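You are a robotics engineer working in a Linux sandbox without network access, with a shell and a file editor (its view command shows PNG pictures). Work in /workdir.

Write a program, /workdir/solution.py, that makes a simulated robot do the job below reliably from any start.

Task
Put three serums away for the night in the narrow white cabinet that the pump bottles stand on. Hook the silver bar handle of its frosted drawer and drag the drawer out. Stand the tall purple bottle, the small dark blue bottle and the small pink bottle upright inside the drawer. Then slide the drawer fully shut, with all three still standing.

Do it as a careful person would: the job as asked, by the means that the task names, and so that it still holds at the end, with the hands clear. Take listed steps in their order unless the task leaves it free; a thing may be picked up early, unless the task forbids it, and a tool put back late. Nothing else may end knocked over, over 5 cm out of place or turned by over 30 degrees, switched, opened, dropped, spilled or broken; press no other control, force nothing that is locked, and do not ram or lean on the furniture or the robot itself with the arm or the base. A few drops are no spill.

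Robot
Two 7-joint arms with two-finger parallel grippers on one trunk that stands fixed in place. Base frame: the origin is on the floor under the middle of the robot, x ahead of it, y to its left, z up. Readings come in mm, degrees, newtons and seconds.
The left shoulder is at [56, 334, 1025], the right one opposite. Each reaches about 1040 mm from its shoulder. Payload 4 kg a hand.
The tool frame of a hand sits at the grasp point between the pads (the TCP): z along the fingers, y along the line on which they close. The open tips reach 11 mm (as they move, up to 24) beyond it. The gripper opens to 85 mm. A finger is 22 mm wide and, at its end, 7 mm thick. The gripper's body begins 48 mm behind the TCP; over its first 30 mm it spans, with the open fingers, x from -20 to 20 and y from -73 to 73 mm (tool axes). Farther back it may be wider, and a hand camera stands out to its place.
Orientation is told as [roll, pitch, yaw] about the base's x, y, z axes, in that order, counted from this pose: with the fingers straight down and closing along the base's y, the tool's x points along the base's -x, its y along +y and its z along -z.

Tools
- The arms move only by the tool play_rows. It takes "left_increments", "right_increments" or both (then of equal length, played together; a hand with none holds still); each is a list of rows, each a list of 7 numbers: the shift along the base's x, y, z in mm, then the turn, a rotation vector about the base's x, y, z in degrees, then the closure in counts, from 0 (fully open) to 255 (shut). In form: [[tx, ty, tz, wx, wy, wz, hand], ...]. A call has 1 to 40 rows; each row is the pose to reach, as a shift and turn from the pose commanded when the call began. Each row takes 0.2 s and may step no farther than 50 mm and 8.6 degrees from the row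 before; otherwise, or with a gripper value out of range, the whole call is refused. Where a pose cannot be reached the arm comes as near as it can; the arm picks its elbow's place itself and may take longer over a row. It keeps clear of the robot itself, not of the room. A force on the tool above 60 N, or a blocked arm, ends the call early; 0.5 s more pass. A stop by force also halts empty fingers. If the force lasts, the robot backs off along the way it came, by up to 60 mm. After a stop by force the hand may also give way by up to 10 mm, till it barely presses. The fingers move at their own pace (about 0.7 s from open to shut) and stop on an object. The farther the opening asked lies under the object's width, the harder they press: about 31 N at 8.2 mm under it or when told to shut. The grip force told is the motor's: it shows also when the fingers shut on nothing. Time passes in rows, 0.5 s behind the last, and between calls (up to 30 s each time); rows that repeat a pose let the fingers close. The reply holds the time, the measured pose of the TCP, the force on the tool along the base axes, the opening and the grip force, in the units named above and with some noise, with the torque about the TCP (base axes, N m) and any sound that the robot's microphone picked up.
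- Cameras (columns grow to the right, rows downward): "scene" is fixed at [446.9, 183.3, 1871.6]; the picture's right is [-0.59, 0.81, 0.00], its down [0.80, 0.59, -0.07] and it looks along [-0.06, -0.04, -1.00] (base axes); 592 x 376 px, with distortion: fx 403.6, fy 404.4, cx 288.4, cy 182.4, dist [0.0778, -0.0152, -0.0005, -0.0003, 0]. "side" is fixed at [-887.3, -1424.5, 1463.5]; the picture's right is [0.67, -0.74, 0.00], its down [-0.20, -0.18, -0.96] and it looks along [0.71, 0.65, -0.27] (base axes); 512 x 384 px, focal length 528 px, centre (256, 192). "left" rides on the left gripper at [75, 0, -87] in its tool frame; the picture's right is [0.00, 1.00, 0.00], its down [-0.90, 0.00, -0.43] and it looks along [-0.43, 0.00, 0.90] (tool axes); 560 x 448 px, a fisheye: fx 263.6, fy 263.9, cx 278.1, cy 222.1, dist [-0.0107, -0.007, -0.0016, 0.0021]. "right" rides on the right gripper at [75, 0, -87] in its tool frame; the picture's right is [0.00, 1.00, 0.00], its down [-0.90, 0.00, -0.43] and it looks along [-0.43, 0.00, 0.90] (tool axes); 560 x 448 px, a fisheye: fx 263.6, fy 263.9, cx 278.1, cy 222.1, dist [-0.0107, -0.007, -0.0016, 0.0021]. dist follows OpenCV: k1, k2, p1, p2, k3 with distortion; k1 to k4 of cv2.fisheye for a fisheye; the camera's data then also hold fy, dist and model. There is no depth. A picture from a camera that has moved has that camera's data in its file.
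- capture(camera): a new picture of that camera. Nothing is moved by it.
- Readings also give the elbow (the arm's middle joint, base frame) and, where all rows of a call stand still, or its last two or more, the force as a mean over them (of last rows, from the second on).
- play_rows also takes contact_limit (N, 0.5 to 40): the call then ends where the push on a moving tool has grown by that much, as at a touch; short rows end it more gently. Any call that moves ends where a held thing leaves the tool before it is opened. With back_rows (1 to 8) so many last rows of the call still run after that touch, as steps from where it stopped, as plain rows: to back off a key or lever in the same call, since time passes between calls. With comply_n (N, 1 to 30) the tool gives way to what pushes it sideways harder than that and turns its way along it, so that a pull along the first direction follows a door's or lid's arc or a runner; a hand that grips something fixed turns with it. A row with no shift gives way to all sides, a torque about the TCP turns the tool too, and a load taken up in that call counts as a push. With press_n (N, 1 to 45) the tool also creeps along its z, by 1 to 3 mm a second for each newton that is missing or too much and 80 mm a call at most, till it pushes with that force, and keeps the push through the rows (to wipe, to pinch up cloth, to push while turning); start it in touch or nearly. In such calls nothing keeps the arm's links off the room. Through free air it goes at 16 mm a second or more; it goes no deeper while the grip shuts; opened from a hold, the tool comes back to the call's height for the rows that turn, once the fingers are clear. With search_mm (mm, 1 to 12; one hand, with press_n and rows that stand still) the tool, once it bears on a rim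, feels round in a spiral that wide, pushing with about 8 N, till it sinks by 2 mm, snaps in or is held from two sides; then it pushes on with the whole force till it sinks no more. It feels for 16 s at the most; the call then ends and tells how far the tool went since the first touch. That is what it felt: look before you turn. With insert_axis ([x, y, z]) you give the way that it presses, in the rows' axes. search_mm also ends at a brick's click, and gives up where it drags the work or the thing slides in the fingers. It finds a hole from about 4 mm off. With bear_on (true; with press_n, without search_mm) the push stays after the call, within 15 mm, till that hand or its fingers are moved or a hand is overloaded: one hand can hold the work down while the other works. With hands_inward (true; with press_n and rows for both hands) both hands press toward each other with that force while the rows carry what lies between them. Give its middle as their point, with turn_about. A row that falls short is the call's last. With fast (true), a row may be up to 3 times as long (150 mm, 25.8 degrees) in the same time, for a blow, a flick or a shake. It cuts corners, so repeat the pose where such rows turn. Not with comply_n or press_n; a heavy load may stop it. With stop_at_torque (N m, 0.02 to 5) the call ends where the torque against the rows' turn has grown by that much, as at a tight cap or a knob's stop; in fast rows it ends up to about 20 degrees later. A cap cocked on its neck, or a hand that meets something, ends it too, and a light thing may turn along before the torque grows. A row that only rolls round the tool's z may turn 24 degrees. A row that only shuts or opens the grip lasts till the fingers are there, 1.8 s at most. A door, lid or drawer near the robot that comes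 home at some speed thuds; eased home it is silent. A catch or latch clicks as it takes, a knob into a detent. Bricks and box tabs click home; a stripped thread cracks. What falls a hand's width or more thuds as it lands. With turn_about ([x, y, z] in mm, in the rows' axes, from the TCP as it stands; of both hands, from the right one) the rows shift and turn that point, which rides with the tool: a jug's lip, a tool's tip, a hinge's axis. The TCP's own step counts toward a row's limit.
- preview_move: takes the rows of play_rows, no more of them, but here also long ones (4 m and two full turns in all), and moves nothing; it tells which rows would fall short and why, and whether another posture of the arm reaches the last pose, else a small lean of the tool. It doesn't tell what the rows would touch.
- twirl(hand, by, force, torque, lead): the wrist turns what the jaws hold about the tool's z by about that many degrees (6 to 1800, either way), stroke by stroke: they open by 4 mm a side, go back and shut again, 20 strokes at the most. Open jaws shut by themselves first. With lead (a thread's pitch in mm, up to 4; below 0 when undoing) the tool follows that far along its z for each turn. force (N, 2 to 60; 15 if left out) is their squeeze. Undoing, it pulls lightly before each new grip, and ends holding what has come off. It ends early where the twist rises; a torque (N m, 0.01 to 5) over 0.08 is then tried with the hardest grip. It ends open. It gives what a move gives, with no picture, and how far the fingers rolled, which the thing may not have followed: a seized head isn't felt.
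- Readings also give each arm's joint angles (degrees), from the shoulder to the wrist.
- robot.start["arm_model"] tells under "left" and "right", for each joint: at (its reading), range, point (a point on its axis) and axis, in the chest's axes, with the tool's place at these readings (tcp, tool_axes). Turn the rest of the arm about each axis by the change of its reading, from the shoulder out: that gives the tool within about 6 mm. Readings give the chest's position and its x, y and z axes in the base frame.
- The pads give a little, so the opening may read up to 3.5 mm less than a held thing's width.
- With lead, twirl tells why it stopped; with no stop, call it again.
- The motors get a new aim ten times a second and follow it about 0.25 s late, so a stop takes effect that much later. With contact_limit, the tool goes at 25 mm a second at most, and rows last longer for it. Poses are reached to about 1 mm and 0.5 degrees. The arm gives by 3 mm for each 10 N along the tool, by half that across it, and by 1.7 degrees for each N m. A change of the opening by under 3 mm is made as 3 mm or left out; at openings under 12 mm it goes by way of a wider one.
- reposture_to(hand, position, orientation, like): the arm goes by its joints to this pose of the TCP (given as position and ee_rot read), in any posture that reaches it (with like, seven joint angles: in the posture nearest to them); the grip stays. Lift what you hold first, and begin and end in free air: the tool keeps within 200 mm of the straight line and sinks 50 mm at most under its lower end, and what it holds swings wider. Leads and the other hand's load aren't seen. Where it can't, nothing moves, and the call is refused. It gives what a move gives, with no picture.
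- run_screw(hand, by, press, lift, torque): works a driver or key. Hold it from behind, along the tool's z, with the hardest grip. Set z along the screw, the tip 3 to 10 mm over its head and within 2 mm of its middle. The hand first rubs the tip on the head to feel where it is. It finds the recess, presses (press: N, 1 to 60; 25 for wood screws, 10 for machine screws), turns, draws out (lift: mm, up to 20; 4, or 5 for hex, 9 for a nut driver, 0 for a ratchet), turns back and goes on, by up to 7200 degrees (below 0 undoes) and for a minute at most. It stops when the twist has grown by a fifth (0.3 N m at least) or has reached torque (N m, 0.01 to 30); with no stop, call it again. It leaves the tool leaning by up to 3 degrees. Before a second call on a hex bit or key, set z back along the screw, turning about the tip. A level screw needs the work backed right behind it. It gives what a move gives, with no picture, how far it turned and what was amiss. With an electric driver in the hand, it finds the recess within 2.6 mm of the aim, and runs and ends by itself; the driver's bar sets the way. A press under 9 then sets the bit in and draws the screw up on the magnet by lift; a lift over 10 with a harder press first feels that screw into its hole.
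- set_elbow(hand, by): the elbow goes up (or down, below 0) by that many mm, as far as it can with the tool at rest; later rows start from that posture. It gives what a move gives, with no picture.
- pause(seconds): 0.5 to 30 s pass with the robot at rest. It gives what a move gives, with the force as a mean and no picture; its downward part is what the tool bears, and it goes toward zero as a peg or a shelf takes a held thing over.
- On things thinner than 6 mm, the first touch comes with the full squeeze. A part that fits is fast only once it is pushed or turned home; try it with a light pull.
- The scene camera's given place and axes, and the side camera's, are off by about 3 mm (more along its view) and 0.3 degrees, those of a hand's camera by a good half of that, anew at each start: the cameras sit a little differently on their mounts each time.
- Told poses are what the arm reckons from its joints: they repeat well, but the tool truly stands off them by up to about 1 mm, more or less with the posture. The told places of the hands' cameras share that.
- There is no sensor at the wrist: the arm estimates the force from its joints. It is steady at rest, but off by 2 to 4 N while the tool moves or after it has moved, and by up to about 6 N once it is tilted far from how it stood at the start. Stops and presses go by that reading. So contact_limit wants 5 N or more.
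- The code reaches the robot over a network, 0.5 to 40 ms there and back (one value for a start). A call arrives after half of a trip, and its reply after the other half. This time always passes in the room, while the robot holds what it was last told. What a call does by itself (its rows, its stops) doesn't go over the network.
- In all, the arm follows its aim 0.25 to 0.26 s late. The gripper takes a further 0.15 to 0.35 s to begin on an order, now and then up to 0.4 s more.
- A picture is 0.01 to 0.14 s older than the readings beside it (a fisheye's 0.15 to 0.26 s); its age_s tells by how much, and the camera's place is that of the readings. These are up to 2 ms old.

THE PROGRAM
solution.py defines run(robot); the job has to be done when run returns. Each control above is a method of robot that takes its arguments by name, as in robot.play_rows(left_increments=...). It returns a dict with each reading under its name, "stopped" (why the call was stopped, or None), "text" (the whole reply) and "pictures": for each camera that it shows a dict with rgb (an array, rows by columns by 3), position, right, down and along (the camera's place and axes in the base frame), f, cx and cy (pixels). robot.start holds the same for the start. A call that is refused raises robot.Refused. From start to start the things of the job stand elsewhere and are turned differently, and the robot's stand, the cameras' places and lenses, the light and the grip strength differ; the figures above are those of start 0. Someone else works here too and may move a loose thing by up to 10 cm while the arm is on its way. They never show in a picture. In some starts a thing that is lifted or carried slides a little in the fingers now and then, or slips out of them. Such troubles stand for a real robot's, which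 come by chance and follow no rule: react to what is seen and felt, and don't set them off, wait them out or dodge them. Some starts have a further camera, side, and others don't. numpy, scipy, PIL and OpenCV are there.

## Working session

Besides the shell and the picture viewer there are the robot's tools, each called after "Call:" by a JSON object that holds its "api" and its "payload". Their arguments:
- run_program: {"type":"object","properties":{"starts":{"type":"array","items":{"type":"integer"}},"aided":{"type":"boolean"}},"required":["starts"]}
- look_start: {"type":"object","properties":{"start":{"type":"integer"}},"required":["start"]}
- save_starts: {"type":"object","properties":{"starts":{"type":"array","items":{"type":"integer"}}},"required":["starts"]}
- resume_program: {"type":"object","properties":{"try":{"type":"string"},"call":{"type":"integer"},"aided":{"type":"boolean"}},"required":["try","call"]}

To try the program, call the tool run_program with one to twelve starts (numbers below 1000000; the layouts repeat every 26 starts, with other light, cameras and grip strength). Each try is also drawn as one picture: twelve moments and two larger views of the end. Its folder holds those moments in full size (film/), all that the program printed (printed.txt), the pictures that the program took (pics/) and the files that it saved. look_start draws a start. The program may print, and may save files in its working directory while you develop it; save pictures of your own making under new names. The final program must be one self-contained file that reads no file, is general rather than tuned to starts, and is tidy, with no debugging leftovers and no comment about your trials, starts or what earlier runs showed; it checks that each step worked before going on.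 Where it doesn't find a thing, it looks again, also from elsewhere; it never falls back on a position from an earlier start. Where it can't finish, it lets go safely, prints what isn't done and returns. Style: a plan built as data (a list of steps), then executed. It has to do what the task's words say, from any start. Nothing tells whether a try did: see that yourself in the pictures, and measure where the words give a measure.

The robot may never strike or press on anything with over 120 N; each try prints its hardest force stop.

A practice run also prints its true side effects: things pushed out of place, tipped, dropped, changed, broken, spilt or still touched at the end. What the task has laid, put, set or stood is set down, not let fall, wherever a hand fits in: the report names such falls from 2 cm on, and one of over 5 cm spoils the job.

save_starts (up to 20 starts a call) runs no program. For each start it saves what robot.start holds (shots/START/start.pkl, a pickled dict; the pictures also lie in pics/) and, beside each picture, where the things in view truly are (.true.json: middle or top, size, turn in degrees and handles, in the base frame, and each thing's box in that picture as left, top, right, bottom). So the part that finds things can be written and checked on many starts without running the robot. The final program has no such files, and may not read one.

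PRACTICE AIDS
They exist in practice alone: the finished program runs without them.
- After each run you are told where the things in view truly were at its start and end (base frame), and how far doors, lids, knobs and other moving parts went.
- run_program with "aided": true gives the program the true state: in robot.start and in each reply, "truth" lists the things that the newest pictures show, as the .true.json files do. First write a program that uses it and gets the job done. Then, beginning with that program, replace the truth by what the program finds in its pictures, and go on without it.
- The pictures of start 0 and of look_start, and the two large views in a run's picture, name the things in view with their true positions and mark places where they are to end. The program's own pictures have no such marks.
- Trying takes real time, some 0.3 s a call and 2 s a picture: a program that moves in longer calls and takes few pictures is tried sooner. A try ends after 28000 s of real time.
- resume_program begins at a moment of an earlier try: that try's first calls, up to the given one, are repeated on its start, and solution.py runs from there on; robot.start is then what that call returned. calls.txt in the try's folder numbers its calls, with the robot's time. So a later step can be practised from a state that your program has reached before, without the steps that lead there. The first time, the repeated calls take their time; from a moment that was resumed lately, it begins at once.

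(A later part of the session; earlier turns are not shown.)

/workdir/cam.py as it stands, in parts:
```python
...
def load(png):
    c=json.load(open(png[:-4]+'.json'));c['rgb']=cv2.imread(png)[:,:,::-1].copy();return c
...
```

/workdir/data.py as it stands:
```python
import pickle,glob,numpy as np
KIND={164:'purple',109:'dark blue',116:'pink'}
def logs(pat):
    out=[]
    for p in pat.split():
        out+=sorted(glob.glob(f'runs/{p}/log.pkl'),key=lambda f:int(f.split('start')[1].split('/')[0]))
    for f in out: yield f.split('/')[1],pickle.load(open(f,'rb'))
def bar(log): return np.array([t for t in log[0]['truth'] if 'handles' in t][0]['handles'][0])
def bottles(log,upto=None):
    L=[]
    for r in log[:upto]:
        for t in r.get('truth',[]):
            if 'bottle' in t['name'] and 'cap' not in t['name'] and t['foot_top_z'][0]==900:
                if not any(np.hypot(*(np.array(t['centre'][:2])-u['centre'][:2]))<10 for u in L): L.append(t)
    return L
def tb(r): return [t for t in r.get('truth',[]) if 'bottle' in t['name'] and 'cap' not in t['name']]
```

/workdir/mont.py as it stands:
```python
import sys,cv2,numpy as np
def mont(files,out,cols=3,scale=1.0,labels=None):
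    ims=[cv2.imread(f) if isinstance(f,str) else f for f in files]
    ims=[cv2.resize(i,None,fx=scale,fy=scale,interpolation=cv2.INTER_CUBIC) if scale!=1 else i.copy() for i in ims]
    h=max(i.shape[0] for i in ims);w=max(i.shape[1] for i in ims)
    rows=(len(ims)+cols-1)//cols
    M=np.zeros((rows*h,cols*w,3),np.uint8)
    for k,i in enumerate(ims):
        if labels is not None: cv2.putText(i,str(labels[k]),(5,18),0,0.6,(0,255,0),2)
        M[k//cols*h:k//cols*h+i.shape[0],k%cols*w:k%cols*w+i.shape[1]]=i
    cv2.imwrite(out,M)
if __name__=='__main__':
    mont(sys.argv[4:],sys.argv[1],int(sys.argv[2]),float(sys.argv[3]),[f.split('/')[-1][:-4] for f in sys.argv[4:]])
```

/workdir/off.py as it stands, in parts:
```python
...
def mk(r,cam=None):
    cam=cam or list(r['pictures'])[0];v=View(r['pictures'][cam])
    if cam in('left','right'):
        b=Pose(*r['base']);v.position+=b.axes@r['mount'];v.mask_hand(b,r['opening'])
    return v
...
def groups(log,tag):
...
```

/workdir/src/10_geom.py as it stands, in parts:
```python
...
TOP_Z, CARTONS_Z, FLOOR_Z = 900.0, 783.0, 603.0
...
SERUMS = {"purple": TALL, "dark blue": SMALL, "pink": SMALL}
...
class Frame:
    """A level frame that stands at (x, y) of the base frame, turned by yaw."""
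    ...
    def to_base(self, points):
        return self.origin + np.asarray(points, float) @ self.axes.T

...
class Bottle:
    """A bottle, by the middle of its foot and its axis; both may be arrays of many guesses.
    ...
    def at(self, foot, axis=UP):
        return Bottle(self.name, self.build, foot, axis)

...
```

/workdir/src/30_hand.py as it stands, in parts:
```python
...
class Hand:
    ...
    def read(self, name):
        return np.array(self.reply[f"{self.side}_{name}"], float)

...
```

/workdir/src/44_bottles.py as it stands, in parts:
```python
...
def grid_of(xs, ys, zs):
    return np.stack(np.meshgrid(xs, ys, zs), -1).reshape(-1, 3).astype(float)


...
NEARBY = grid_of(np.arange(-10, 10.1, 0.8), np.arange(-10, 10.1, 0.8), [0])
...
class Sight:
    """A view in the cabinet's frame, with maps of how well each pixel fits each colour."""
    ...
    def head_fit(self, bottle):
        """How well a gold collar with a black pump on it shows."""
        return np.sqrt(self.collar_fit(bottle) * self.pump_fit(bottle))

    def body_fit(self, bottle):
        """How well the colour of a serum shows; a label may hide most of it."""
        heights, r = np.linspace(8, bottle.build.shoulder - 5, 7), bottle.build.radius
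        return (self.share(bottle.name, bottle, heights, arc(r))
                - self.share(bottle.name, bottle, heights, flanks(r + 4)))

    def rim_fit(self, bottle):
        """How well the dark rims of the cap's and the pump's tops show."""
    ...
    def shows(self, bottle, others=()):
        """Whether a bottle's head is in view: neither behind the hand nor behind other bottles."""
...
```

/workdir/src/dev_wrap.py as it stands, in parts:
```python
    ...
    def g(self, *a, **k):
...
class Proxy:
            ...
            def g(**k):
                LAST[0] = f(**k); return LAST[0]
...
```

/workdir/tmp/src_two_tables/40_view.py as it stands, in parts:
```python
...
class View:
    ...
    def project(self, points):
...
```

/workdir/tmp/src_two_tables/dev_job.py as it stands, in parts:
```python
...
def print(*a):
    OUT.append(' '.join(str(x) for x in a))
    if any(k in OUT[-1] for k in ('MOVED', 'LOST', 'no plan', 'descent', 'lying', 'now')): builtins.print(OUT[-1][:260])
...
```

```bash
cd /workdir && cat src/10_geom.py src/30_hand.py src/40_view.py src/42_cabinet.py
```

```text
"""Put the purple, the dark blue and the pink serum upright into the cabinet's drawer.

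Lengths are in mm and angles in degrees. Places are told in the cabinet's frame unless
said otherwise: its origin is on the floor under the middle of the shut drawer's bar,
x points into the cabinet, y to the left and z up.
"""
from collections import namedtuple
from itertools import product

import cv2
import numpy as np
from scipy import ndimage
from scipy.optimize import least_squares
from scipy.spatial.distance import cdist
from scipy.spatial.transform import Rotation

UP = np.array([0.0, 0.0, 1.0])

# The furniture's build, as boxes of (x range, y range, z range).
TOP_Z, CARTONS_Z, FLOOR_Z = 900.0, 783.0, 603.0
BAR_Z, BAR_WIDTH, TRAVEL = 655.0, 12.0, 330.0
CABINET = ((12, 498), (-178, 178), (0, TOP_Z))
DRAWER = (
    ((-6, 26), (-131, 131), (649, 661)),      # bar
    ((25, 33), (-143, 143), (590, 856)),      # frosted front
    ((33, 47), (-135, 135), (590, 702)),      # the tray's front wall
    ((40, 400), (127, 135), (590, 702)),      # left wall
    ((40, 400), (-135, -127), (590, 702)),    # right wall
    ((239, 400), (-118, 118), (590, CARTONS_Z)),  # cartons in the back
    ((40, 400), (-127, 127), (590, FLOOR_Z)),  # floor
)
# Places in the drawer, as seen when it is shut, in the order in which they are filled.
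SLOTS = ((102, -85), (170, -55), (104, -22), (140, 40), (105, 95))


class Build(namedtuple("Build", "radius height")):
    """A pump bottle's size. Its gold collar runs from the shoulder to the neck."""

    neck = property(lambda self: 0.725 * self.height)
    shoulder = property(lambda self: self.neck - 17)
    pump = property(lambda self: 0.94 * self.height)
    opening = property(lambda self: 2 * self.radius + 16)   # of the fingers that come to it


SMALL, MEDIUM, TALL = Build(15.0, 116), Build(15.0, 132), Build(18.5, 175)
SERUMS = {"purple": TALL, "dark blue": SMALL, "pink": SMALL}
# Colours beside the cabinet's white, as the mean and spread of log red/green, blue/green and brightness.
COLOURS = {
    "purple": ((0.16, 0.23, -0.45), (0.055, 0.085, 0.50)),
    "dark blue": ((-0.13, 0.35, -0.95), (0.09, 0.14, 0.50)),
    "pink": ((0.19, 0.01, -0.25), (0.065, 0.042, 0.40)),
    "gold": ((0.19, -0.35, -0.40), (0.07, 0.09, 0.40)),
}
Pose = namedtuple("Pose", "position axes")


class Swing(Pose):
    """A pose in free air that the arm is to reach by its joints, in an easy posture."""


class Trouble(Exception):
    """A step could not be done."""


# ---------------------------------------------------------------- geometry

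def unit(vector):
    return vector / np.linalg.norm(vector, axis=-1, keepdims=True)


def turn(vector):
    """The matrix of a rotation vector."""
    return Rotation.from_rotvec(vector, degrees=True).as_matrix()


def turn_between(start, end):
    return Rotation.from_matrix(end @ start.T).as_rotvec(degrees=True)


def aim(yaw, pitch):
    """Tool axes that point along yaw and down by pitch, with the camera on top."""
    return turn(UP * yaw) @ turn([0, pitch, 0]) @ np.array([[0, 0, 1], [0, -1, 0], [1, 0, 0]])


def pose_at(x, y, z, yaw, pitch):
    return Pose(np.array([x, y, z], float), aim(yaw, pitch))


def shifted(pose, shift):
    return Pose(pose.position + shift, pose.axes)


def at_level(pose, z):
    return Pose(np.r_[pose.position[:2], z], pose.axes)


def raised(pose, z):
    """The pose at a level of z or more."""
    return at_level(pose, max(pose.position[2], z))


def blend(start, end, share):
    spin = turn(share * turn_between(start.axes, end.axes))
    return Pose(start.position + share * (end.position - start.position), spin @ start.axes)


def steps_between(start, end, step, angle):
    return int(np.ceil(max(np.linalg.norm(end.position - start.position) / step,
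                           np.linalg.norm(turn_between(start.axes, end.axes)) / angle, 1)))


class Frame:
    """A level frame that stands at (x, y) of the base frame, turned by yaw."""

    def __init__(self, x=0.0, y=0.0, yaw=0.0):
        self.place = np.array([x, y, yaw], float)
        self.origin = np.array([x, y, 0.0])
        self.axes = turn(UP * yaw)

    def to_base(self, points):
        return self.origin + np.asarray(points, float) @ self.axes.T

    def from_base(self, points):
        return (np.asarray(points, float) - self.origin) @ self.axes

    def pose_from_base(self, pose):
        return Pose(self.from_base(pose.position), self.axes.T @ pose.axes)


class Bottle:
    """A bottle, by the middle of its foot and its axis; both may be arrays of many guesses.

    Its name is None if it is not one of the three serums.
    """

    def __init__(self, name, build, foot, axis=UP):
        self.name, self.build, self.foot, self.axis = name, build, np.array(foot, float), axis

    def at(self, foot, axis=UP):
        return Bottle(self.name, self.build, foot, axis)

    def stands_on(self, level):
        return self.axis[2] > 0.999 and abs(self.foot[2] - level) < 1

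    @property
    def in_drawer(self):
        return self.foot[2] < TOP_Z - 50

    @property
    def collar(self):
        return self.foot + (self.build.neck - 7) * self.axis

    @property
    def axes(self):
        """The least turn that tips an upright bottle to this one."""
        hinge = np.cross(UP, self.axis)
        sine = np.linalg.norm(hinge) + 1e-12
        return turn(np.degrees(np.arctan2(sine, self.axis[2])) * hinge / sine)


# ---------------------------------------------------------------- arms

class Hand:
    """One arm, moved by poses that are told in a frame."""

    FINGERS_DOWN = np.diag([-1.0, 1.0, -1.0])
    EASY_POSTURE = [-40, 35, -55, 110, -20, -40, -20]
    WRIST_BACK, REACH = 309.5, 718.0

    def __init__(self, robot, side):
        self.robot, self.side, self.frame = robot, side, Frame()
        chest = np.array(robot.start["chest position"])
        joint = robot.start["arm_model"][side]["point"][1]
        self.base_shoulder = chest + np.array(joint) @ np.array(robot.start["chest axes"])
        self.reply, self.mount_error = robot.start, None
        self.closure = self.closure_for(self.opening)

    def read(self, name):
        return np.array(self.reply[f"{self.side}_{name}"], float)

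    @property
    def base_pose(self):
        spin = Rotation.from_euler("xyz", self.read("ee_rot"), degrees=True).as_matrix()
        return Pose(self.read("position"), spin @ self.FINGERS_DOWN)

    @property
    def pose(self):
        return self.frame.pose_from_base(self.base_pose)

    @property
    def opening(self):
        return float(self.read("gripper_width"))

    @property
    def shoulder(self):
        return self.frame.from_base(self.base_shoulder)

    @staticmethod
    def closure_for(opening):
        return int(round(np.interp(opening, [0, 23.4, 34.8, 58.8, 85], [255, 185, 150, 80, 0])))

    def stretch(self, pose):
        """The distance from the shoulder to the wrist at a pose."""
        return np.linalg.norm(pose.position - self.WRIST_BACK * pose.axes[:, 2] - self.shoulder)

    def reaches(self, *poses):
        return all(330 < self.stretch(pose) < self.REACH for pose in poses)

    def rows(self, poses):
        here, axes = self.pose, self.frame.axes
        return {f"{self.side}_increments": [
            [*(axes @ (pose.position - here.position)).tolist(),
             *(axes @ turn_between(here.axes, pose.axes)).tolist(), self.closure] for pose in poses]}

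    def can_follow(self, poses):
        if max(self.stretch(pose) for pose in poses) > self.REACH + 4:
            return False
        try:
            reply = self.robot.preview_move(**self.rows(poses))
        except self.robot.Refused:
            return False
        return "would fall short" not in reply["text"]

    def move(self, goal, speed=170, **options):
        """Go straight to goal, easing in and out; tell whether nothing stopped the hand."""
        if isinstance(goal, Swing):
            return self.swing(goal)
        start = self.pose
        count = steps_between(start, goal, speed / 5, min(speed / 20, 7.5))
        if "contact_limit" in options:
            pace = np.ones(count)
        else:
            pace = np.convolve(np.ones(count), np.ones(3))
        poses = [blend(start, goal, share) for share in np.cumsum(pace) / pace.sum()] + [goal]
        for first in range(0, len(poses), 40):
            part = poses[first:first + 40]
            self.reply = self.robot.play_rows(**self.rows(part), **options)
            if self.reply["stopped"]:
                return False
        return True

    def swing(self, goal):
        spin = Rotation.from_matrix(self.frame.axes @ goal.axes @ self.FINGERS_DOWN)
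        order = dict(hand=self.side, position=self.frame.to_base(goal.position).tolist(),
                     orientation=spin.as_euler("xyz", degrees=True).tolist())
        try:
            self.reply = self.robot.reposture_to(**order, like=self.EASY_POSTURE)
        except self.robot.Refused:
            self.reply = self.robot.reposture_to(**order)
        return not self.reply["stopped"]

    def go(self, *poses, speed=170):
        """Move through free air from pose to pose."""
        for pose in poses:
            for _ in range(2):
                if not self.move(pose, speed):
                    raise Trouble(f"the {self.side} hand was {self.reply['stopped']}")
                if steps_between(self.pose, pose, 2.5, 2) == 1:
                    break
            if steps_between(self.pose, pose, 8, 4) > 1:
                raise Trouble(f"the {self.side} hand did not get to its place")

    def grip(self, opening):
        self.closure = self.closure_for(opening)
        self.reply = self.robot.play_rows(**self.rows([self.pose] * 3))

    def look(self):
        """A picture by the hand's camera; the first one has to be taken with the fingers fully open."""
        self.reply = self.robot.pause(seconds=0.5)
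        view = View(self.robot.capture(camera=self.side)["pictures"][self.side])
        if self.mount_error is None:
            self.mount_error = view.mount_error(self.base_pose)
        view.position += self.base_pose.axes @ self.mount_error
        view.mask_hand(self.base_pose, self.opening)
        return view


# ---------------------------------------------------------------- pictures

class View:
    """A picture with its camera, in the base frame; clear masks what is not worth looking at."""

    def __init__(self, picture):
        self.rgb = np.asarray(picture["rgb"], np.float32)
        self.position = np.array(picture["position"], float)
        self.axes = np.array([picture["right"], picture["down"], picture["along"]], float)
        self.focal = np.array([picture["f"], picture.get("fy", picture["f"])])
        self.centre = np.array([picture["cx"], picture["cy"]])
        self.lens = np.r_[picture.get("dist", []), np.zeros(5)]
        self.fisheye = picture.get("model") == "fisheye"
        self.pale = ndimage.gaussian_filter(self.rgb.min(-1), 0.6)
        self.clear = np.ones(self.pale.shape, np.float32)

    def project(self, points):
        x, y, z = np.moveaxis((points - self.position) @ self.axes.T, -1, 0)
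        k = self.lens
        if self.fisheye:
            radius = np.hypot(x, y) + 1e-9
            angle = np.arctan2(radius, z)
            scale = angle * np.polyval([k[3], k[2], k[1], k[0], 1], np.minimum(angle ** 2, 2)) / radius
            flat = np.stack([x * scale, y * scale], -1)
        else:
            x, y = x / np.maximum(z, 1), y / np.maximum(z, 1)
            square = np.minimum(x * x + y * y, 2)
            scale = np.polyval([k[4], k[1], k[0], 1], square)
            flat = np.stack([x * scale + 2 * k[2] * x * y + k[3] * (square + 2 * x * x),
                             y * scale + 2 * k[3] * x * y + k[2] * (square + 2 * y * y)], -1)
        return self.centre + self.focal * flat

    def mask_hand(self, pose, opening):
        """Leave out the rim of a hand camera's lens and the gripper in front of it."""
        rows, columns = np.indices(self.clear.shape)
        self.clear[np.hypot(columns - self.centre[0], rows - self.centre[1]) > 1.04 * self.focal[0]] = 0
        half = opening / 2
        tip = box_points((-11, 11), (half - 0.5, half + 10), (-20, 24 - 0.13 * opening))
        link = np.vstack([box_points((-19, 19), (half + 3, half + 27), (-25, -18)),
                          box_points((-19, 19), (14, 70), (-80, -70))])
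        palm = box_points((-30, 30), (-75, 75), (-110, -76))
        for part in (tip, tip * [1, -1, 1], link, link * [1, -1, 1], palm):
            outline = cv2.convexHull(self.project(pose.position + part @ pose.axes.T).astype(np.int32))
            cv2.fillConvexPoly(self.clear, outline, 0)

    def mount_error(self, pose):
        """How far a hand camera sits from its told place, by the holes in the fully open fingers."""
        holes = np.array([(19.5, side * y, z) for y, z in ((29.5, -58.1), (23.9, -64.5)) for side in (-1, 1)])
        level = np.log(self.rgb.mean(-1) + 8)
        dents = np.minimum(ndimage.gaussian_filter(level, 5) - ndimage.gaussian_filter(level, 2.5), 0.9)
        errors = np.stack(np.meshgrid(*[np.arange(-7, 7.1, 0.35)] * 3), -1).reshape(-1, 1, 3)
        depths = np.clip(sample(dents, self.project(pose.position + (holes - errors) @ pose.axes.T)), 0, None)
        fits = np.prod(depths, -1) ** 0.25
        return errors[fits.argmax(), 0] if fits.max() > 0.12 else np.zeros(3)


def sample(image, pixels):
    """The image's values at pixels; zero outside."""
    flat = pixels.reshape(-1, 2).astype(np.float32)
    grid = np.resize(flat, (len(flat) // 1000 + 1, 1000, 2))
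    values = cv2.remap(image, grid, None, cv2.INTER_LINEAR)
    return values.reshape(grid.size // 2, -1)[:len(flat)].reshape(pixels.shape[:-1] + image.shape[2:])


# ---------------------------------------------------------------- finding the cabinet

def locate_top(views):
    """Rough frames for the cabinet, from white oblongs that all views share at its top's level."""
    step, near, half = 5, CABINET[0][0], CABINET[1][1]
    across, along = np.mgrid[-130:131, -130:131] * step
    middle = np.array([800.0, 100.0, 0.0])
    oblong = np.zeros((2 * half // step + 13, 60), np.float32)
    oblong[6:-6, 6:] = 1
    inner = cv2.erode(oblong, np.ones((3, 3))) - cv2.erode(oblong, np.ones((15, 15)))
    outer = 1 - cv2.dilate(oblong, np.ones((3, 3)))
    pattern = inner / inner.sum() - outer / outer.sum()
    grid = middle + np.stack([along, across, np.full(along.shape, TOP_Z)], -1)
    white = np.full(along.shape, np.inf)
    for view in views:
        pixels = view.project(grid)
        seen = sample(view.clear, pixels) > 0.99
        pale = sample(view.pale, pixels) / np.percentile(view.pale, 95)
        white = np.where(seen, np.minimum(white, pale), white)
    white = np.clip(np.nan_to_num(white, posinf=0.5), 0.25, 0.7).astype(np.float32)
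    frames = []
    for yaw in range(-45, 91, 3):
        turned = np.stack([along, across], -1) @ turn(UP * yaw)[:2, :2].T / step + 130
        match = cv2.matchTemplate(sample(white, turned), pattern, cv2.TM_CCORR)
        row, column = np.unravel_index(match.argmax(), match.shape)
        corner = [(column + 5.5 - 130) * step - near, (row + len(oblong) / 2 - 130.5) * step, 0]
        frames.append(Frame(*(middle + turn(UP * yaw) @ corner)[:2], yaw))
    return frames


def outline_points(view, frame):
    """Points on those edges of the cabinet that bound it in a view, with steps along and off them."""
    box, eye = np.array(CABINET, float), frame.from_base(view.position)
    box[2, 0] = 400
    found = []
    for axis, first, second in ((0, 1, 2), (1, 0, 2), (2, 0, 1)):
        for i, j in np.ndindex(2, 2):
            facing = [(eye[k] - box[k, side]) * (2 * side - 1) > 0 for k, side in ((first, i), (second, j))]
            if facing[0] != facing[1] and (second != 2 or j == 1):
                points = np.zeros((30, 3, 3))
                points[..., axis] = np.linspace(box[axis, 0] + 10, box[axis, 1] - 10, 30)[:, None]
                points[..., first], points[..., second] = box[first, i], box[second, j]
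                points[:, 1, axis] += 1
                points[:, 2, [first, second]] += 2 * i - 1, 2 * j - 1
                found.append(points)
    return np.vstack(found)


def find_edges(view, frame, reach):
    """Outline points of the cabinet with the pixels and normals of the edges seen near them."""
    points = outline_points(view, frame)
    pixels, ahead, outside = np.moveaxis(view.project(frame.to_base(points)), 1, 0)
    normals = unit(ahead - pixels)[:, ::-1] * [1, -1]
    normals *= np.sign(((outside - pixels) * normals).sum(-1, keepdims=True))
    offsets = np.arange(-reach - 1, reach + 1.1, 0.25)
    lines = pixels[:, None] + offsets[:, None] * normals[:, None]
    pale = sample(view.pale, lines) / np.percentile(view.pale, 95)
    fall = pale[:, :-8] - pale[:, 8:]
    good = (fall.max(1) > 0.15) & (sample(view.clear, lines).min(1) > 0.99)
    edges = pixels + offsets[4:-4][fall.argmax(1), None] * normals
    return points[good, 0], edges[good], normals[good]


def fit_cabinet(views, frame):
    """The frame that lays the cabinet's outline on its edges, and how many edge points agree."""
    def misses(place, edges):
        return np.concatenate([((view.project(Frame(*place).to_base(points)) - pixels) * normals).sum(-1)
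                               for view, (points, pixels, normals) in zip(views, edges)] + [np.zeros(3)])

    for reach in (10, 5, 3):
        edges = [find_edges(view, frame, reach) for view in views]
        fit = least_squares(misses, frame.place, args=(edges,), loss="cauchy", f_scale=reach / 3)
        frame = Frame(*fit.x)
    return frame, int((np.abs(fit.fun) < 2).sum())
```

```bash
cd /workdir && cat t_stand.py tmp/st.py src/dev_wrap.py off.py show.py build.sh
```

```text
from off import *
import sys
from multiprocessing import Pool
def one(d):
    log=pickle.load(open(d+'/log.pkl','rb')); out=[]
    for g in groups(log,'look_in_drawer'):
        g=g[:3]; f=Frame(*g[0]['frame'])
        sl=[slide_of(r) for r in g if any('handles' in t for t in r['truth'])]; sl=sl[0] if sl else 321
        floor=grid_of(np.arange(62,225,6),np.arange(-112,113,6),[FLOOR_Z])-[sl,0,0]
        S=[Sight(mk(r),f,floor) for r in g]
        T={KIND.get(round(t['size'][2])):t for r in g for t in r['truth'] if t['name']=='serum bottle' and t['centre'][2]<850}
        up={n:Bottle(n,SERUMS[n],f.from_base(np.r_[t['centre'][:2],603])) for n,t in T.items() if n and t['tilt']<3}
        for n in SERUMS:
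            C=[(1,up[n])] if n in up else []
            for x,y in SLOTS:
                b=Bottle(n,SERUMS[n],[x-sl,y,603])
                if all(np.linalg.norm(o.foot-b.foot)>35 for o in up.values()): C.append((0,b))
            for lab,b in C:
                G=b.at(b.foot+NEARBY)
                P=np.array([[s.head_fit(G),s.rim_fit(G),s.body_fit(G)] for s in S])
                out.append((d,lab,n,b.foot+[sl,0,0],P.astype(np.float16),len(T)-len(up)))
    return out
if __name__=='__main__':
    R=sum(Pool(2).map(one,sorted(glob.glob(sys.argv[1]))),[])
    pickle.dump(R,open('tmp/stand.pkl','wb'))
import pickle,numpy as np
np.set_printoptions(precision=2,suppress=True,linewidth=200)
R=pickle.load(open('tmp/stand.pkl','rb'))
def rep(name,fn):
    v=np.array([fn(r[4].astype(float)) for r in R]); l=np.array([r[1] for r in R])
    print(name,'pos',np.sort(v[l==1])[:8],np.median(v[l==1]).round(2),'neg',np.sort(v[l==0])[-8:],(l==1).sum(),(l==0).sum()); return v,l
F=lambda P:P[:,0]+P[:,1]+.6*P[:,2]
rep('mean',lambda P:F(P).mean(0).max())
rep('top2',lambda P:np.sort(F(P),0)[-2:].mean(0).max())
rep('top1',lambda P:F(P).max())
rep('rim mean',lambda P:P[:,1].mean(0).max())
rep('rim top1',lambda P:P[:,1].max())
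rep('rim v3',lambda P:P[2,1].max())
rep('hr mean',lambda P:(P[:,0]+P[:,1]).mean(0).max())
rep('h2r mean',lambda P:(P[:,0]+2*P[:,1]+.5*P[:,2]).mean(0).max())
rep('h2r top2',lambda P:np.sort(P[:,0]+2*P[:,1]+.5*P[:,2],0)[-2:].mean(0).max())


# ================= development wrapper (not part of the final program)
import pickle, time, traceback
np.set_printoptions(precision=1, suppress=True, linewidth=200)
LOG, OUT, CTX = [], [], ['']
def note(*a):
    OUT.append(' '.join(str(x) for x in a))
def trace(cls, name, show=None, loud=False):
    f = getattr(cls, name)
    def g(self, *a, **k):
        t = time.process_time(); CTX.append(name + ''.join(' ' + str(getattr(x, 'bottle', x).name) for x in a if isinstance(x, (Bottle, Move))))
        try: r = f(self, *a, **k)
        finally: c = CTX.pop()
        m = show(self, a, r) if show else ''
        if m is not None:
            note(c, m, '[%.1fs]' % (time.process_time() - t))
            if loud: print(OUT[-1][:200])
        return r
    setattr(cls, name, g)
_look = Hand.look
def look(self):
    v = _look(self)
    LOG.append(dict(LAST[0], tag=[c for c in CTX if c != 'tour'][-1], base=tuple(self.base_pose), opening=self.opening, q=self.read('joint angles'), frame=self.frame.place, mount=self.mount_error))
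    return v
Hand.look = look
LAST = [None]
class Proxy:
    def __init__(self, r): self.r = r
    def __getattr__(self, n):
        f = getattr(self.r, n)
        if n == 'capture':
            def g(**k):
                LAST[0] = f(**k); return LAST[0]
            return g
        if n in ('play_rows', 'reposture_to'):
            def g(**k):
                r = f(**k)
                if r['stopped']: note('   stop', CTX[-1], r['stopped'][:110])
                if 'sound' in r['text'].lower(): note('   sound', CTX[-1], [l for l in r['text'].split('\n') if 'sound' in l.lower()][0][:150])
                return r
            return g
        return f
def mv(j, a, m):
    if m is None: return 'NONE'
    z = m.grasp.axes[:, 2]; b = m.bottle
    return f"{b.name} {b.foot} {b.axis if b.axis[2] < 1 else ''} gap {m.gap:.0f} h {(m.grasp.position - b.foot) @ b.axis:.0f} yaw {np.degrees(np.arctan2(z[1], z[0])):.0f} pitch {-np.degrees(np.arcsin(z[2])):.0f} away {m.carry[1].position - m.grasp.position} place {m.place.position + [j.slide, 0, 0]} p{-np.degrees(np.arcsin(m.place.axes[2, 2])):.0f}"
q = lambda j: j.left.read('joint angles').round().astype(int).tolist()
trace(Job, 'choose', mv)
trace(Job, 'come_to_standing', lambda j, a, r: f"{bool(r)} q{q(j)}")
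trace(Job, 'come_to_fallen', lambda j, a, r: f"{bool(r)} q{q(j)}", True)
trace(Hand, 'swing', lambda h, a, r: str(h.read('joint angles').round().astype(int).tolist()) if CTX[-1].startswith(('carry', 'come_to_fallen')) else None)
trace(Job, 'take', lambda j, a, r: f"{r} w{j.left.opening}")
trace(Job, 'carry', lambda j, a, r: f"{r} q{q(j)}")
trace(Job, 'set_down', lambda j, a, r: f"{j.left.pose.position - a[0].position}")
trace(Job, 'tour', lambda j, a, r: f"{len(r)} of {len(a[0])}" if len(r) != len(a[0]) else None)
trace(Job, 'look_in_drawer', lambda j, a, r: f"{sorted(j.stowed())}")
trace(Job, 'sight_neighbours', lambda j, a, r: None if r else r)
trace(Job, 'look_on_top', None, True)
trace(Job, 'recover', None, True)
trace(Job, 'update_top', lambda j, a, r: f"{len(a[0])} views {len(j.bottles)} bottles unseen {j.unseen()} frame {j.frame.place}")
trace(Job, 'drag_to', lambda j, a, r: f"{j.slide:.1f} w{j.right.opening}")
trace(Sight, 'sag', lambda j, a, r: r)
_find_near, _locate, _whole = find_near, locate, whole_fit
def find_near(b, s):
    r = _find_near(b, s)
    if (b.name and b.name in CTX[-1]) or b.in_drawer or (r[1] < THERE and (b.foot[0] < 220 or CTX[-1] != 'update_top')): note('   near', b.name or b.foot, r[0] - b.foot, '%.2f' % r[1])
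    return r
def locate(n, s, *a):
    CTX.append('locate'); r = _locate(n, s, *a); CTX.pop()
    note('   locate', n, r[0].foot, 'tilt %.0f F %.2f' % (np.degrees(np.arccos(r[0].axis[2])), r[1])); return r
def whole_fit(b, s):
    r = _whole(b, s)
    if CTX[-1] != 'locate': note('   known', b.name, '%.2f' % r.max())
    return r
_run = run
def run(robot):
    LOG.append(dict(robot.start, tag='start'))
    try: _run(Proxy(robot))
    except Exception: note(traceback.format_exc()); print(traceback.format_exc()[-600:])
    finally:
        pickle.dump(LOG, open('log.pkl', 'wb')); open('out.txt', 'w').write('\n'.join(OUT) + '\n')
import os,time,pickle,glob
exec(''.join(open(f'src/{f}').read() for f in sorted(os.listdir('src')) if f[0].isdigit() and f<'60'))
import data
from data import bar,bottles,tb,KIND,logs; from mont import mont
np.set_printoptions(precision=2, suppress=True, linewidth=200)
def mk(r,cam=None):
    cam=cam or list(r['pictures'])[0];v=View(r['pictures'][cam])
    if cam in('left','right'):
        b=Pose(*r['base']);v.position+=b.axes@r['mount'];v.mask_hand(b,r['opening'])
    return v
def tagged(log,*tags): return [r for r in log if r['tag'].split(' ')[0] in tags or r['tag'] in tags]
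def slide_of(r): return [t for t in r['truth'] if 'handles' in t][0]['now']
def stowed(rs,f):
    out={}
    for r in rs:
        for t in tb(r):
            if t['foot_top_z'][0]<700: out[KIND[round(t['size'][2])]]=f.from_base(np.r_[t['centre'][:2],603])
    return out
def groups(log,tag):
    out=[];prev=None
    for r in log:
        if r['tag']==tag:
            if prev!=tag: out.append([])
            out[-1].append(r)
        prev=r['tag']
    return out
import sys,pickle,re
from mont import mont
log=pickle.load(open(sys.argv[1]+'/log.pkl','rb'));pat=sys.argv[2];cols=int(sys.argv[3]) if len(sys.argv)>3 else 4;sc=float(sys.argv[4]) if len(sys.argv)>4 else 0.8
ims=[];lab=[]
for i,r in enumerate(log):
    for k,c in r.get('pictures',{}).items():
        t=f"{i} {r['tag']} {k}"
        if re.search(pat,t): ims.append(c['rgb'][:,:,::-1].copy());lab.append(t)
print(lab);mont(ims,'tmp/m.png',cols,sc,lab)
cat src/[0-9]*.py > solution.py
if [ "$1" = dev ]; then cat src/dev_wrap.py $2 >> solution.py; fi
python -c "import ast;ast.parse(open('solution.py').read())"; wc -l solution.py
```

```bash
cd /workdir && python show.py runs/025_start103 look_in_drawer 3 1.0; grep -h -E "near (purple|pink|dark blue)|sag" runs/025_*/out.txt | awk '{print $NF}' | sort -n | head -20; grep -h sag runs/025_*/out.txt
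```

```text
['11 look_in_drawer left', '12 look_in_drawer left', '13 look_in_drawer left', '18 look_in_drawer left', '19 look_in_drawer left', '20 look_in_drawer left', '25 look_in_drawer left', '26 look_in_drawer left', '27 look_in_drawer left', '33 look_in_drawer left', '34 look_in_drawer left', '35 look_in_drawer left']
[0.0s]
[0.0s]
[0.0s]
[0.0s]
[0.0s]
[0.0s]
[0.0s]
[0.0s]
[0.0s]
[0.0s]
[0.0s]
[0.0s]
[0.0s]
[0.0s]
[0.1s]
[0.1s]
[0.1s]
[0.1s]
0.54
0.56
sag purple 2.5 [0.0s]
sag dark blue 1.0 [0.0s]
sag pink -0.5 [0.1s]
sag dark blue -0.5 [0.0s]
sag pink 2.5 [0.1s]
sag purple -0.5 [0.0s]
sag purple 1.0 [0.0s]
sag dark blue -0.5 [0.0s]
sag pink 1.0 [0.1s]
sag dark blue -0.5 [0.0s]
sag purple -0.5 [0.0s]
sag pink -0.5 [0.0s]
sag purple 1.0 [0.0s]
sag dark blue -0.5 [0.1s]
sag pink -0.5 [0.0s]
sag purple 1.0 [0.0s]
sag dark blue -0.5 [0.0s]
sag pink -0.5 [0.0s]
```

View /workdir/tmp/m.png

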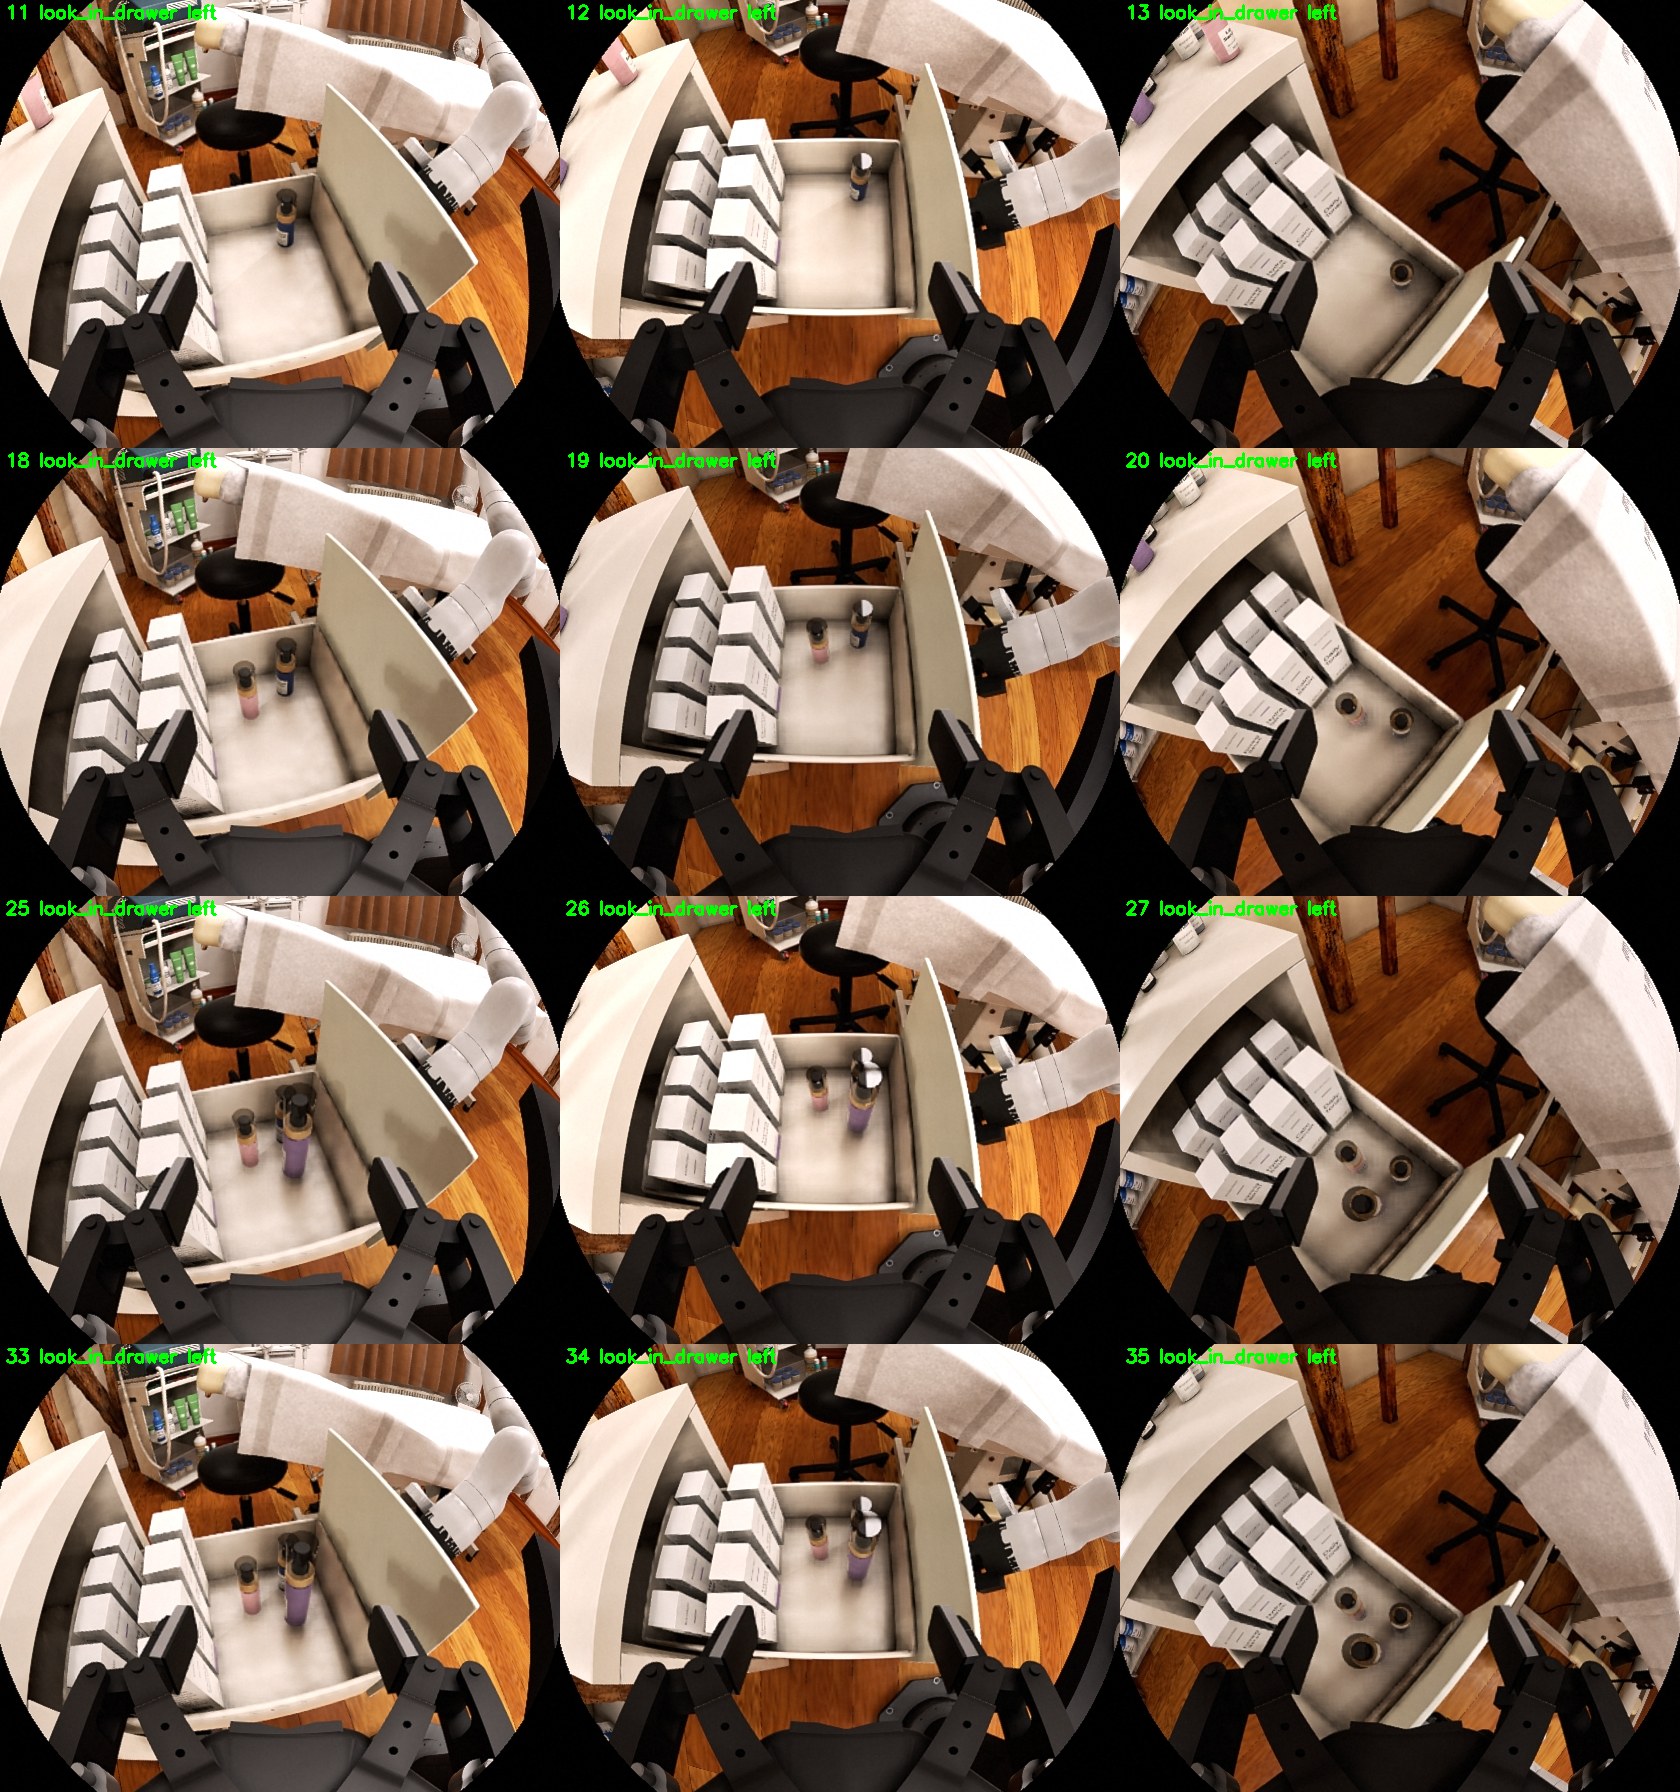

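```bash
cd /workdir && python - <<'E'
import re
s=open('t_stand.py').read()
s=s.replace("len(T)-len(up)))","len(T)-len(up),np.array([bool(s.shows(b,list(up.values()) if not lab else [o for o in up.values() if o is not b])) for s in S])))").replace("g=g[:3]; ","g=g[:4] if len(g)%4==0 else g[:3]; ")
open('t_stand.py','w').write(s)
E
ls runs | sed 's/_.*//' | uniq -c | tail -12; time python t_stand.py 'runs/02[2-5]_*'
cat > tmp/st2.py <<'E'
import pickle,numpy as np
np.set_printoptions(precision=2,suppress=True,linewidth=200)
R=pickle.load(open('tmp/stand.pkl','rb'))
F=lambda P:P[:,0]+P[:,1]+.6*P[:,2]
def rep(name,fn):
    v=np.array([fn(F(r[4].astype(float)),r[6]) for r in R]); l=np.array([r[1] for r in R])
    print(name,'pos',np.sort(v[l==1])[:10],np.median(v[l==1]).round(2),'neg',np.sort(v[l==0])[-10:],(l==1).sum(),(l==0).sum()); return v,l
rep('mean',lambda f,s:f.mean(0).max())
v,l=rep('vis',lambda f,s:(f[s] if s.any() else f).mean(0).max())
for i in np.argsort(v+10*(l==0))[:8]: r=R[i]; print(r[0],r[2],r[3],r[6],v[i].round(2),F(r[4].astype(float)).max(1))
for i in np.argsort(-v+10*(l==1))[:8]: r=R[i]; print('neg',r[0],r[2],r[3],r[6],v[i].round(2),F(r[4].astype(float)).max(1),r[5])
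E
python tmp/st2.py
```

```text
      1 014
      1 015
      1 016
      2 017
     12 018
     12 019
      2 020
      1 021
      8 022
     12 023
     12 024
      6 025
mean pos [0.53 0.56 0.62 0.64 0.69 0.7  0.7  0.71 0.72 0.72] 1.02 neg [0.37 0.38 0.4  0.41 0.41 0.43 0.43 0.44 0.47 0.54] 249 1203
vis pos [0.56 0.64 0.69 0.72 0.72 0.74 0.74 0.75 0.75 0.75] 1.03 neg [0.37 0.38 0.4  0.41 0.41 0.43 0.43 0.44 0.47 0.54] 249 1203
runs/025_start121 dark blue [101.79 -85.13 603.  ] [ True  True  True] 0.56 [0.92 0.78 0.86]
runs/024_start117 purple [100.96 -86.43 603.  ] [ True  True  True] 0.64 [1.55 0.28 0.7 ]
runs/024_start112 purple [103.2  -82.85 603.  ] [ True  True  True] 0.69 [1.49 0.45 1.  ]
runs/025_start124 purple [102.9  -85.45 603.  ] [ True  True  True] 0.72 [1.56 0.33 0.97]
runs/024_start115 purple [102.16 -84.33 603.  ] [ True  True  True] 0.72 [1.61 0.35 0.91]
runs/023_start110 purple [103.82 -82.8  603.  ] [ True  True  True] 0.74 [1.56 0.38 0.77]
runs/025_start123 purple [101.87 -83.26 603.  ] [ True  True  True] 0.74 [1.41 0.42 0.74]
runs/024_start113 purple [103.12 -83.67 603.  ] [ True  True  True] 0.75 [1.51 0.32 0.79]
neg runs/022_start3 purple [170. -55. 603.] [ True  True  True] 0.54 [0.43 0.41 1.11] 1
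neg runs/022_start3 purple [104. -22. 603.] [ True  True  True] 0.47 [0.52 0.53 0.52] 1
neg runs/022_start6 purple [102. -85. 603.] [ True  True  True  True] 0.44 [1.44 0.27 0.76 0.25] 1
neg runs/022_start6 pink [102. -85. 603.] [ True  True  True  True] 0.43 [0.58 0.7  0.78 0.53] 1
neg runs/022_start6 dark blue [102. -85. 603.] [ True  True  True  True] 0.43 [0.61 0.7  0.78 0.51] 1
neg runs/022_start3 pink [170. -55. 603.] [ True  True  True] 0.41 [0.13 0.32 1.01] 1
neg runs/022_start3 dark blue [170. -55. 603.] [ True  True  True] 0.41 [0.16 0.32 1.01] 1
neg runs/022_start0 purple [102. -85. 603.] [ True  True  True] 0.4 [0.26 0.41 0.78] 1
real	0m53.884s
user	1m10.962s
sys	0m3.430s
```

```bash
cd /workdir && cat > tmp/v.py <<'E'
import sys; sys.path.insert(0,'.')
from off import *
ims=[];lab=[]
for d,n,p in (('runs/025_start121','dark blue',(101.8,-85.1)),('runs/024_start117','purple',(101,-86.4)),('runs/024_start112','purple',(103.2,-82.85))):
    log=pickle.load(open(d+'/log.pkl','rb'))
    g=groups(log,'look_in_drawer')[-1][:3]; f=Frame(*g[0]['frame'])
    floor=grid_of(np.arange(62,225,6),np.arange(-112,113,6),[FLOOR_Z])-[321,0,0]
    b=Bottle(n,SERUMS[n],[p[0]-321,p[1],603])
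    for r in g:
        s=Sight(mk(r),f,floor); G=b.at(b.foot+NEARBY)
        P=np.array([s.head_fit(G),s.rim_fit(G),s.body_fit(G)]); F=P[0]+P[1]+.6*P[2]; i=F.argmax()
        c=s.view.project(f.to_base(b.collar)).astype(int)
        im=np.ascontiguousarray(s.view.rgb.astype(np.uint8)[c[1]-55:c[1]+55,c[0]-55:c[0]+55,::-1]); im=cv2.resize(im,None,fx=4,fy=4,interpolation=cv2.INTER_CUBIC)
        ims.append(im); lab.append(f"{P[:,i]} {NEARBY[i,:2]}"); print(d,lab[-1],r['mount'])
mont(ims,'tmp/m.png',3,1.0,lab)
E
python tmp/v.py
```

```text
runs/025_start121 [0.4  0.52 0.  ] [ 3.6 -2. ] [ 0.7  -1.75  0.35]
runs/025_start121 [0.18 0.6  0.  ] [10.  2.] [ 0.7  -1.75  0.35]
runs/025_start121 [0.   0.86 0.  ] [0.4 2. ] [ 0.7  -1.75  0.35]
runs/024_start117 [0.73 0.69 0.22] [5.2 0.4] [-0.35 -2.8  -1.05]
runs/024_start117 [ 0.37 -0.22  0.22] [ 8.4 -4.4] [-0.35 -2.8  -1.05]
runs/024_start117 [0.   0.69 0.03] [-1.2  1.2] [-0.35 -2.8  -1.05]
runs/024_start112 [0.69 0.68 0.21] [ 0.4 -1.2] [0.7  1.75 2.1 ]
runs/024_start112 [0.24 0.18 0.04] [7.6 2. ] [0.7  1.75 2.1 ]
runs/024_start112 [0.34 0.66 0.  ] [10.  -9.2] [0.7  1.75 2.1 ]
```

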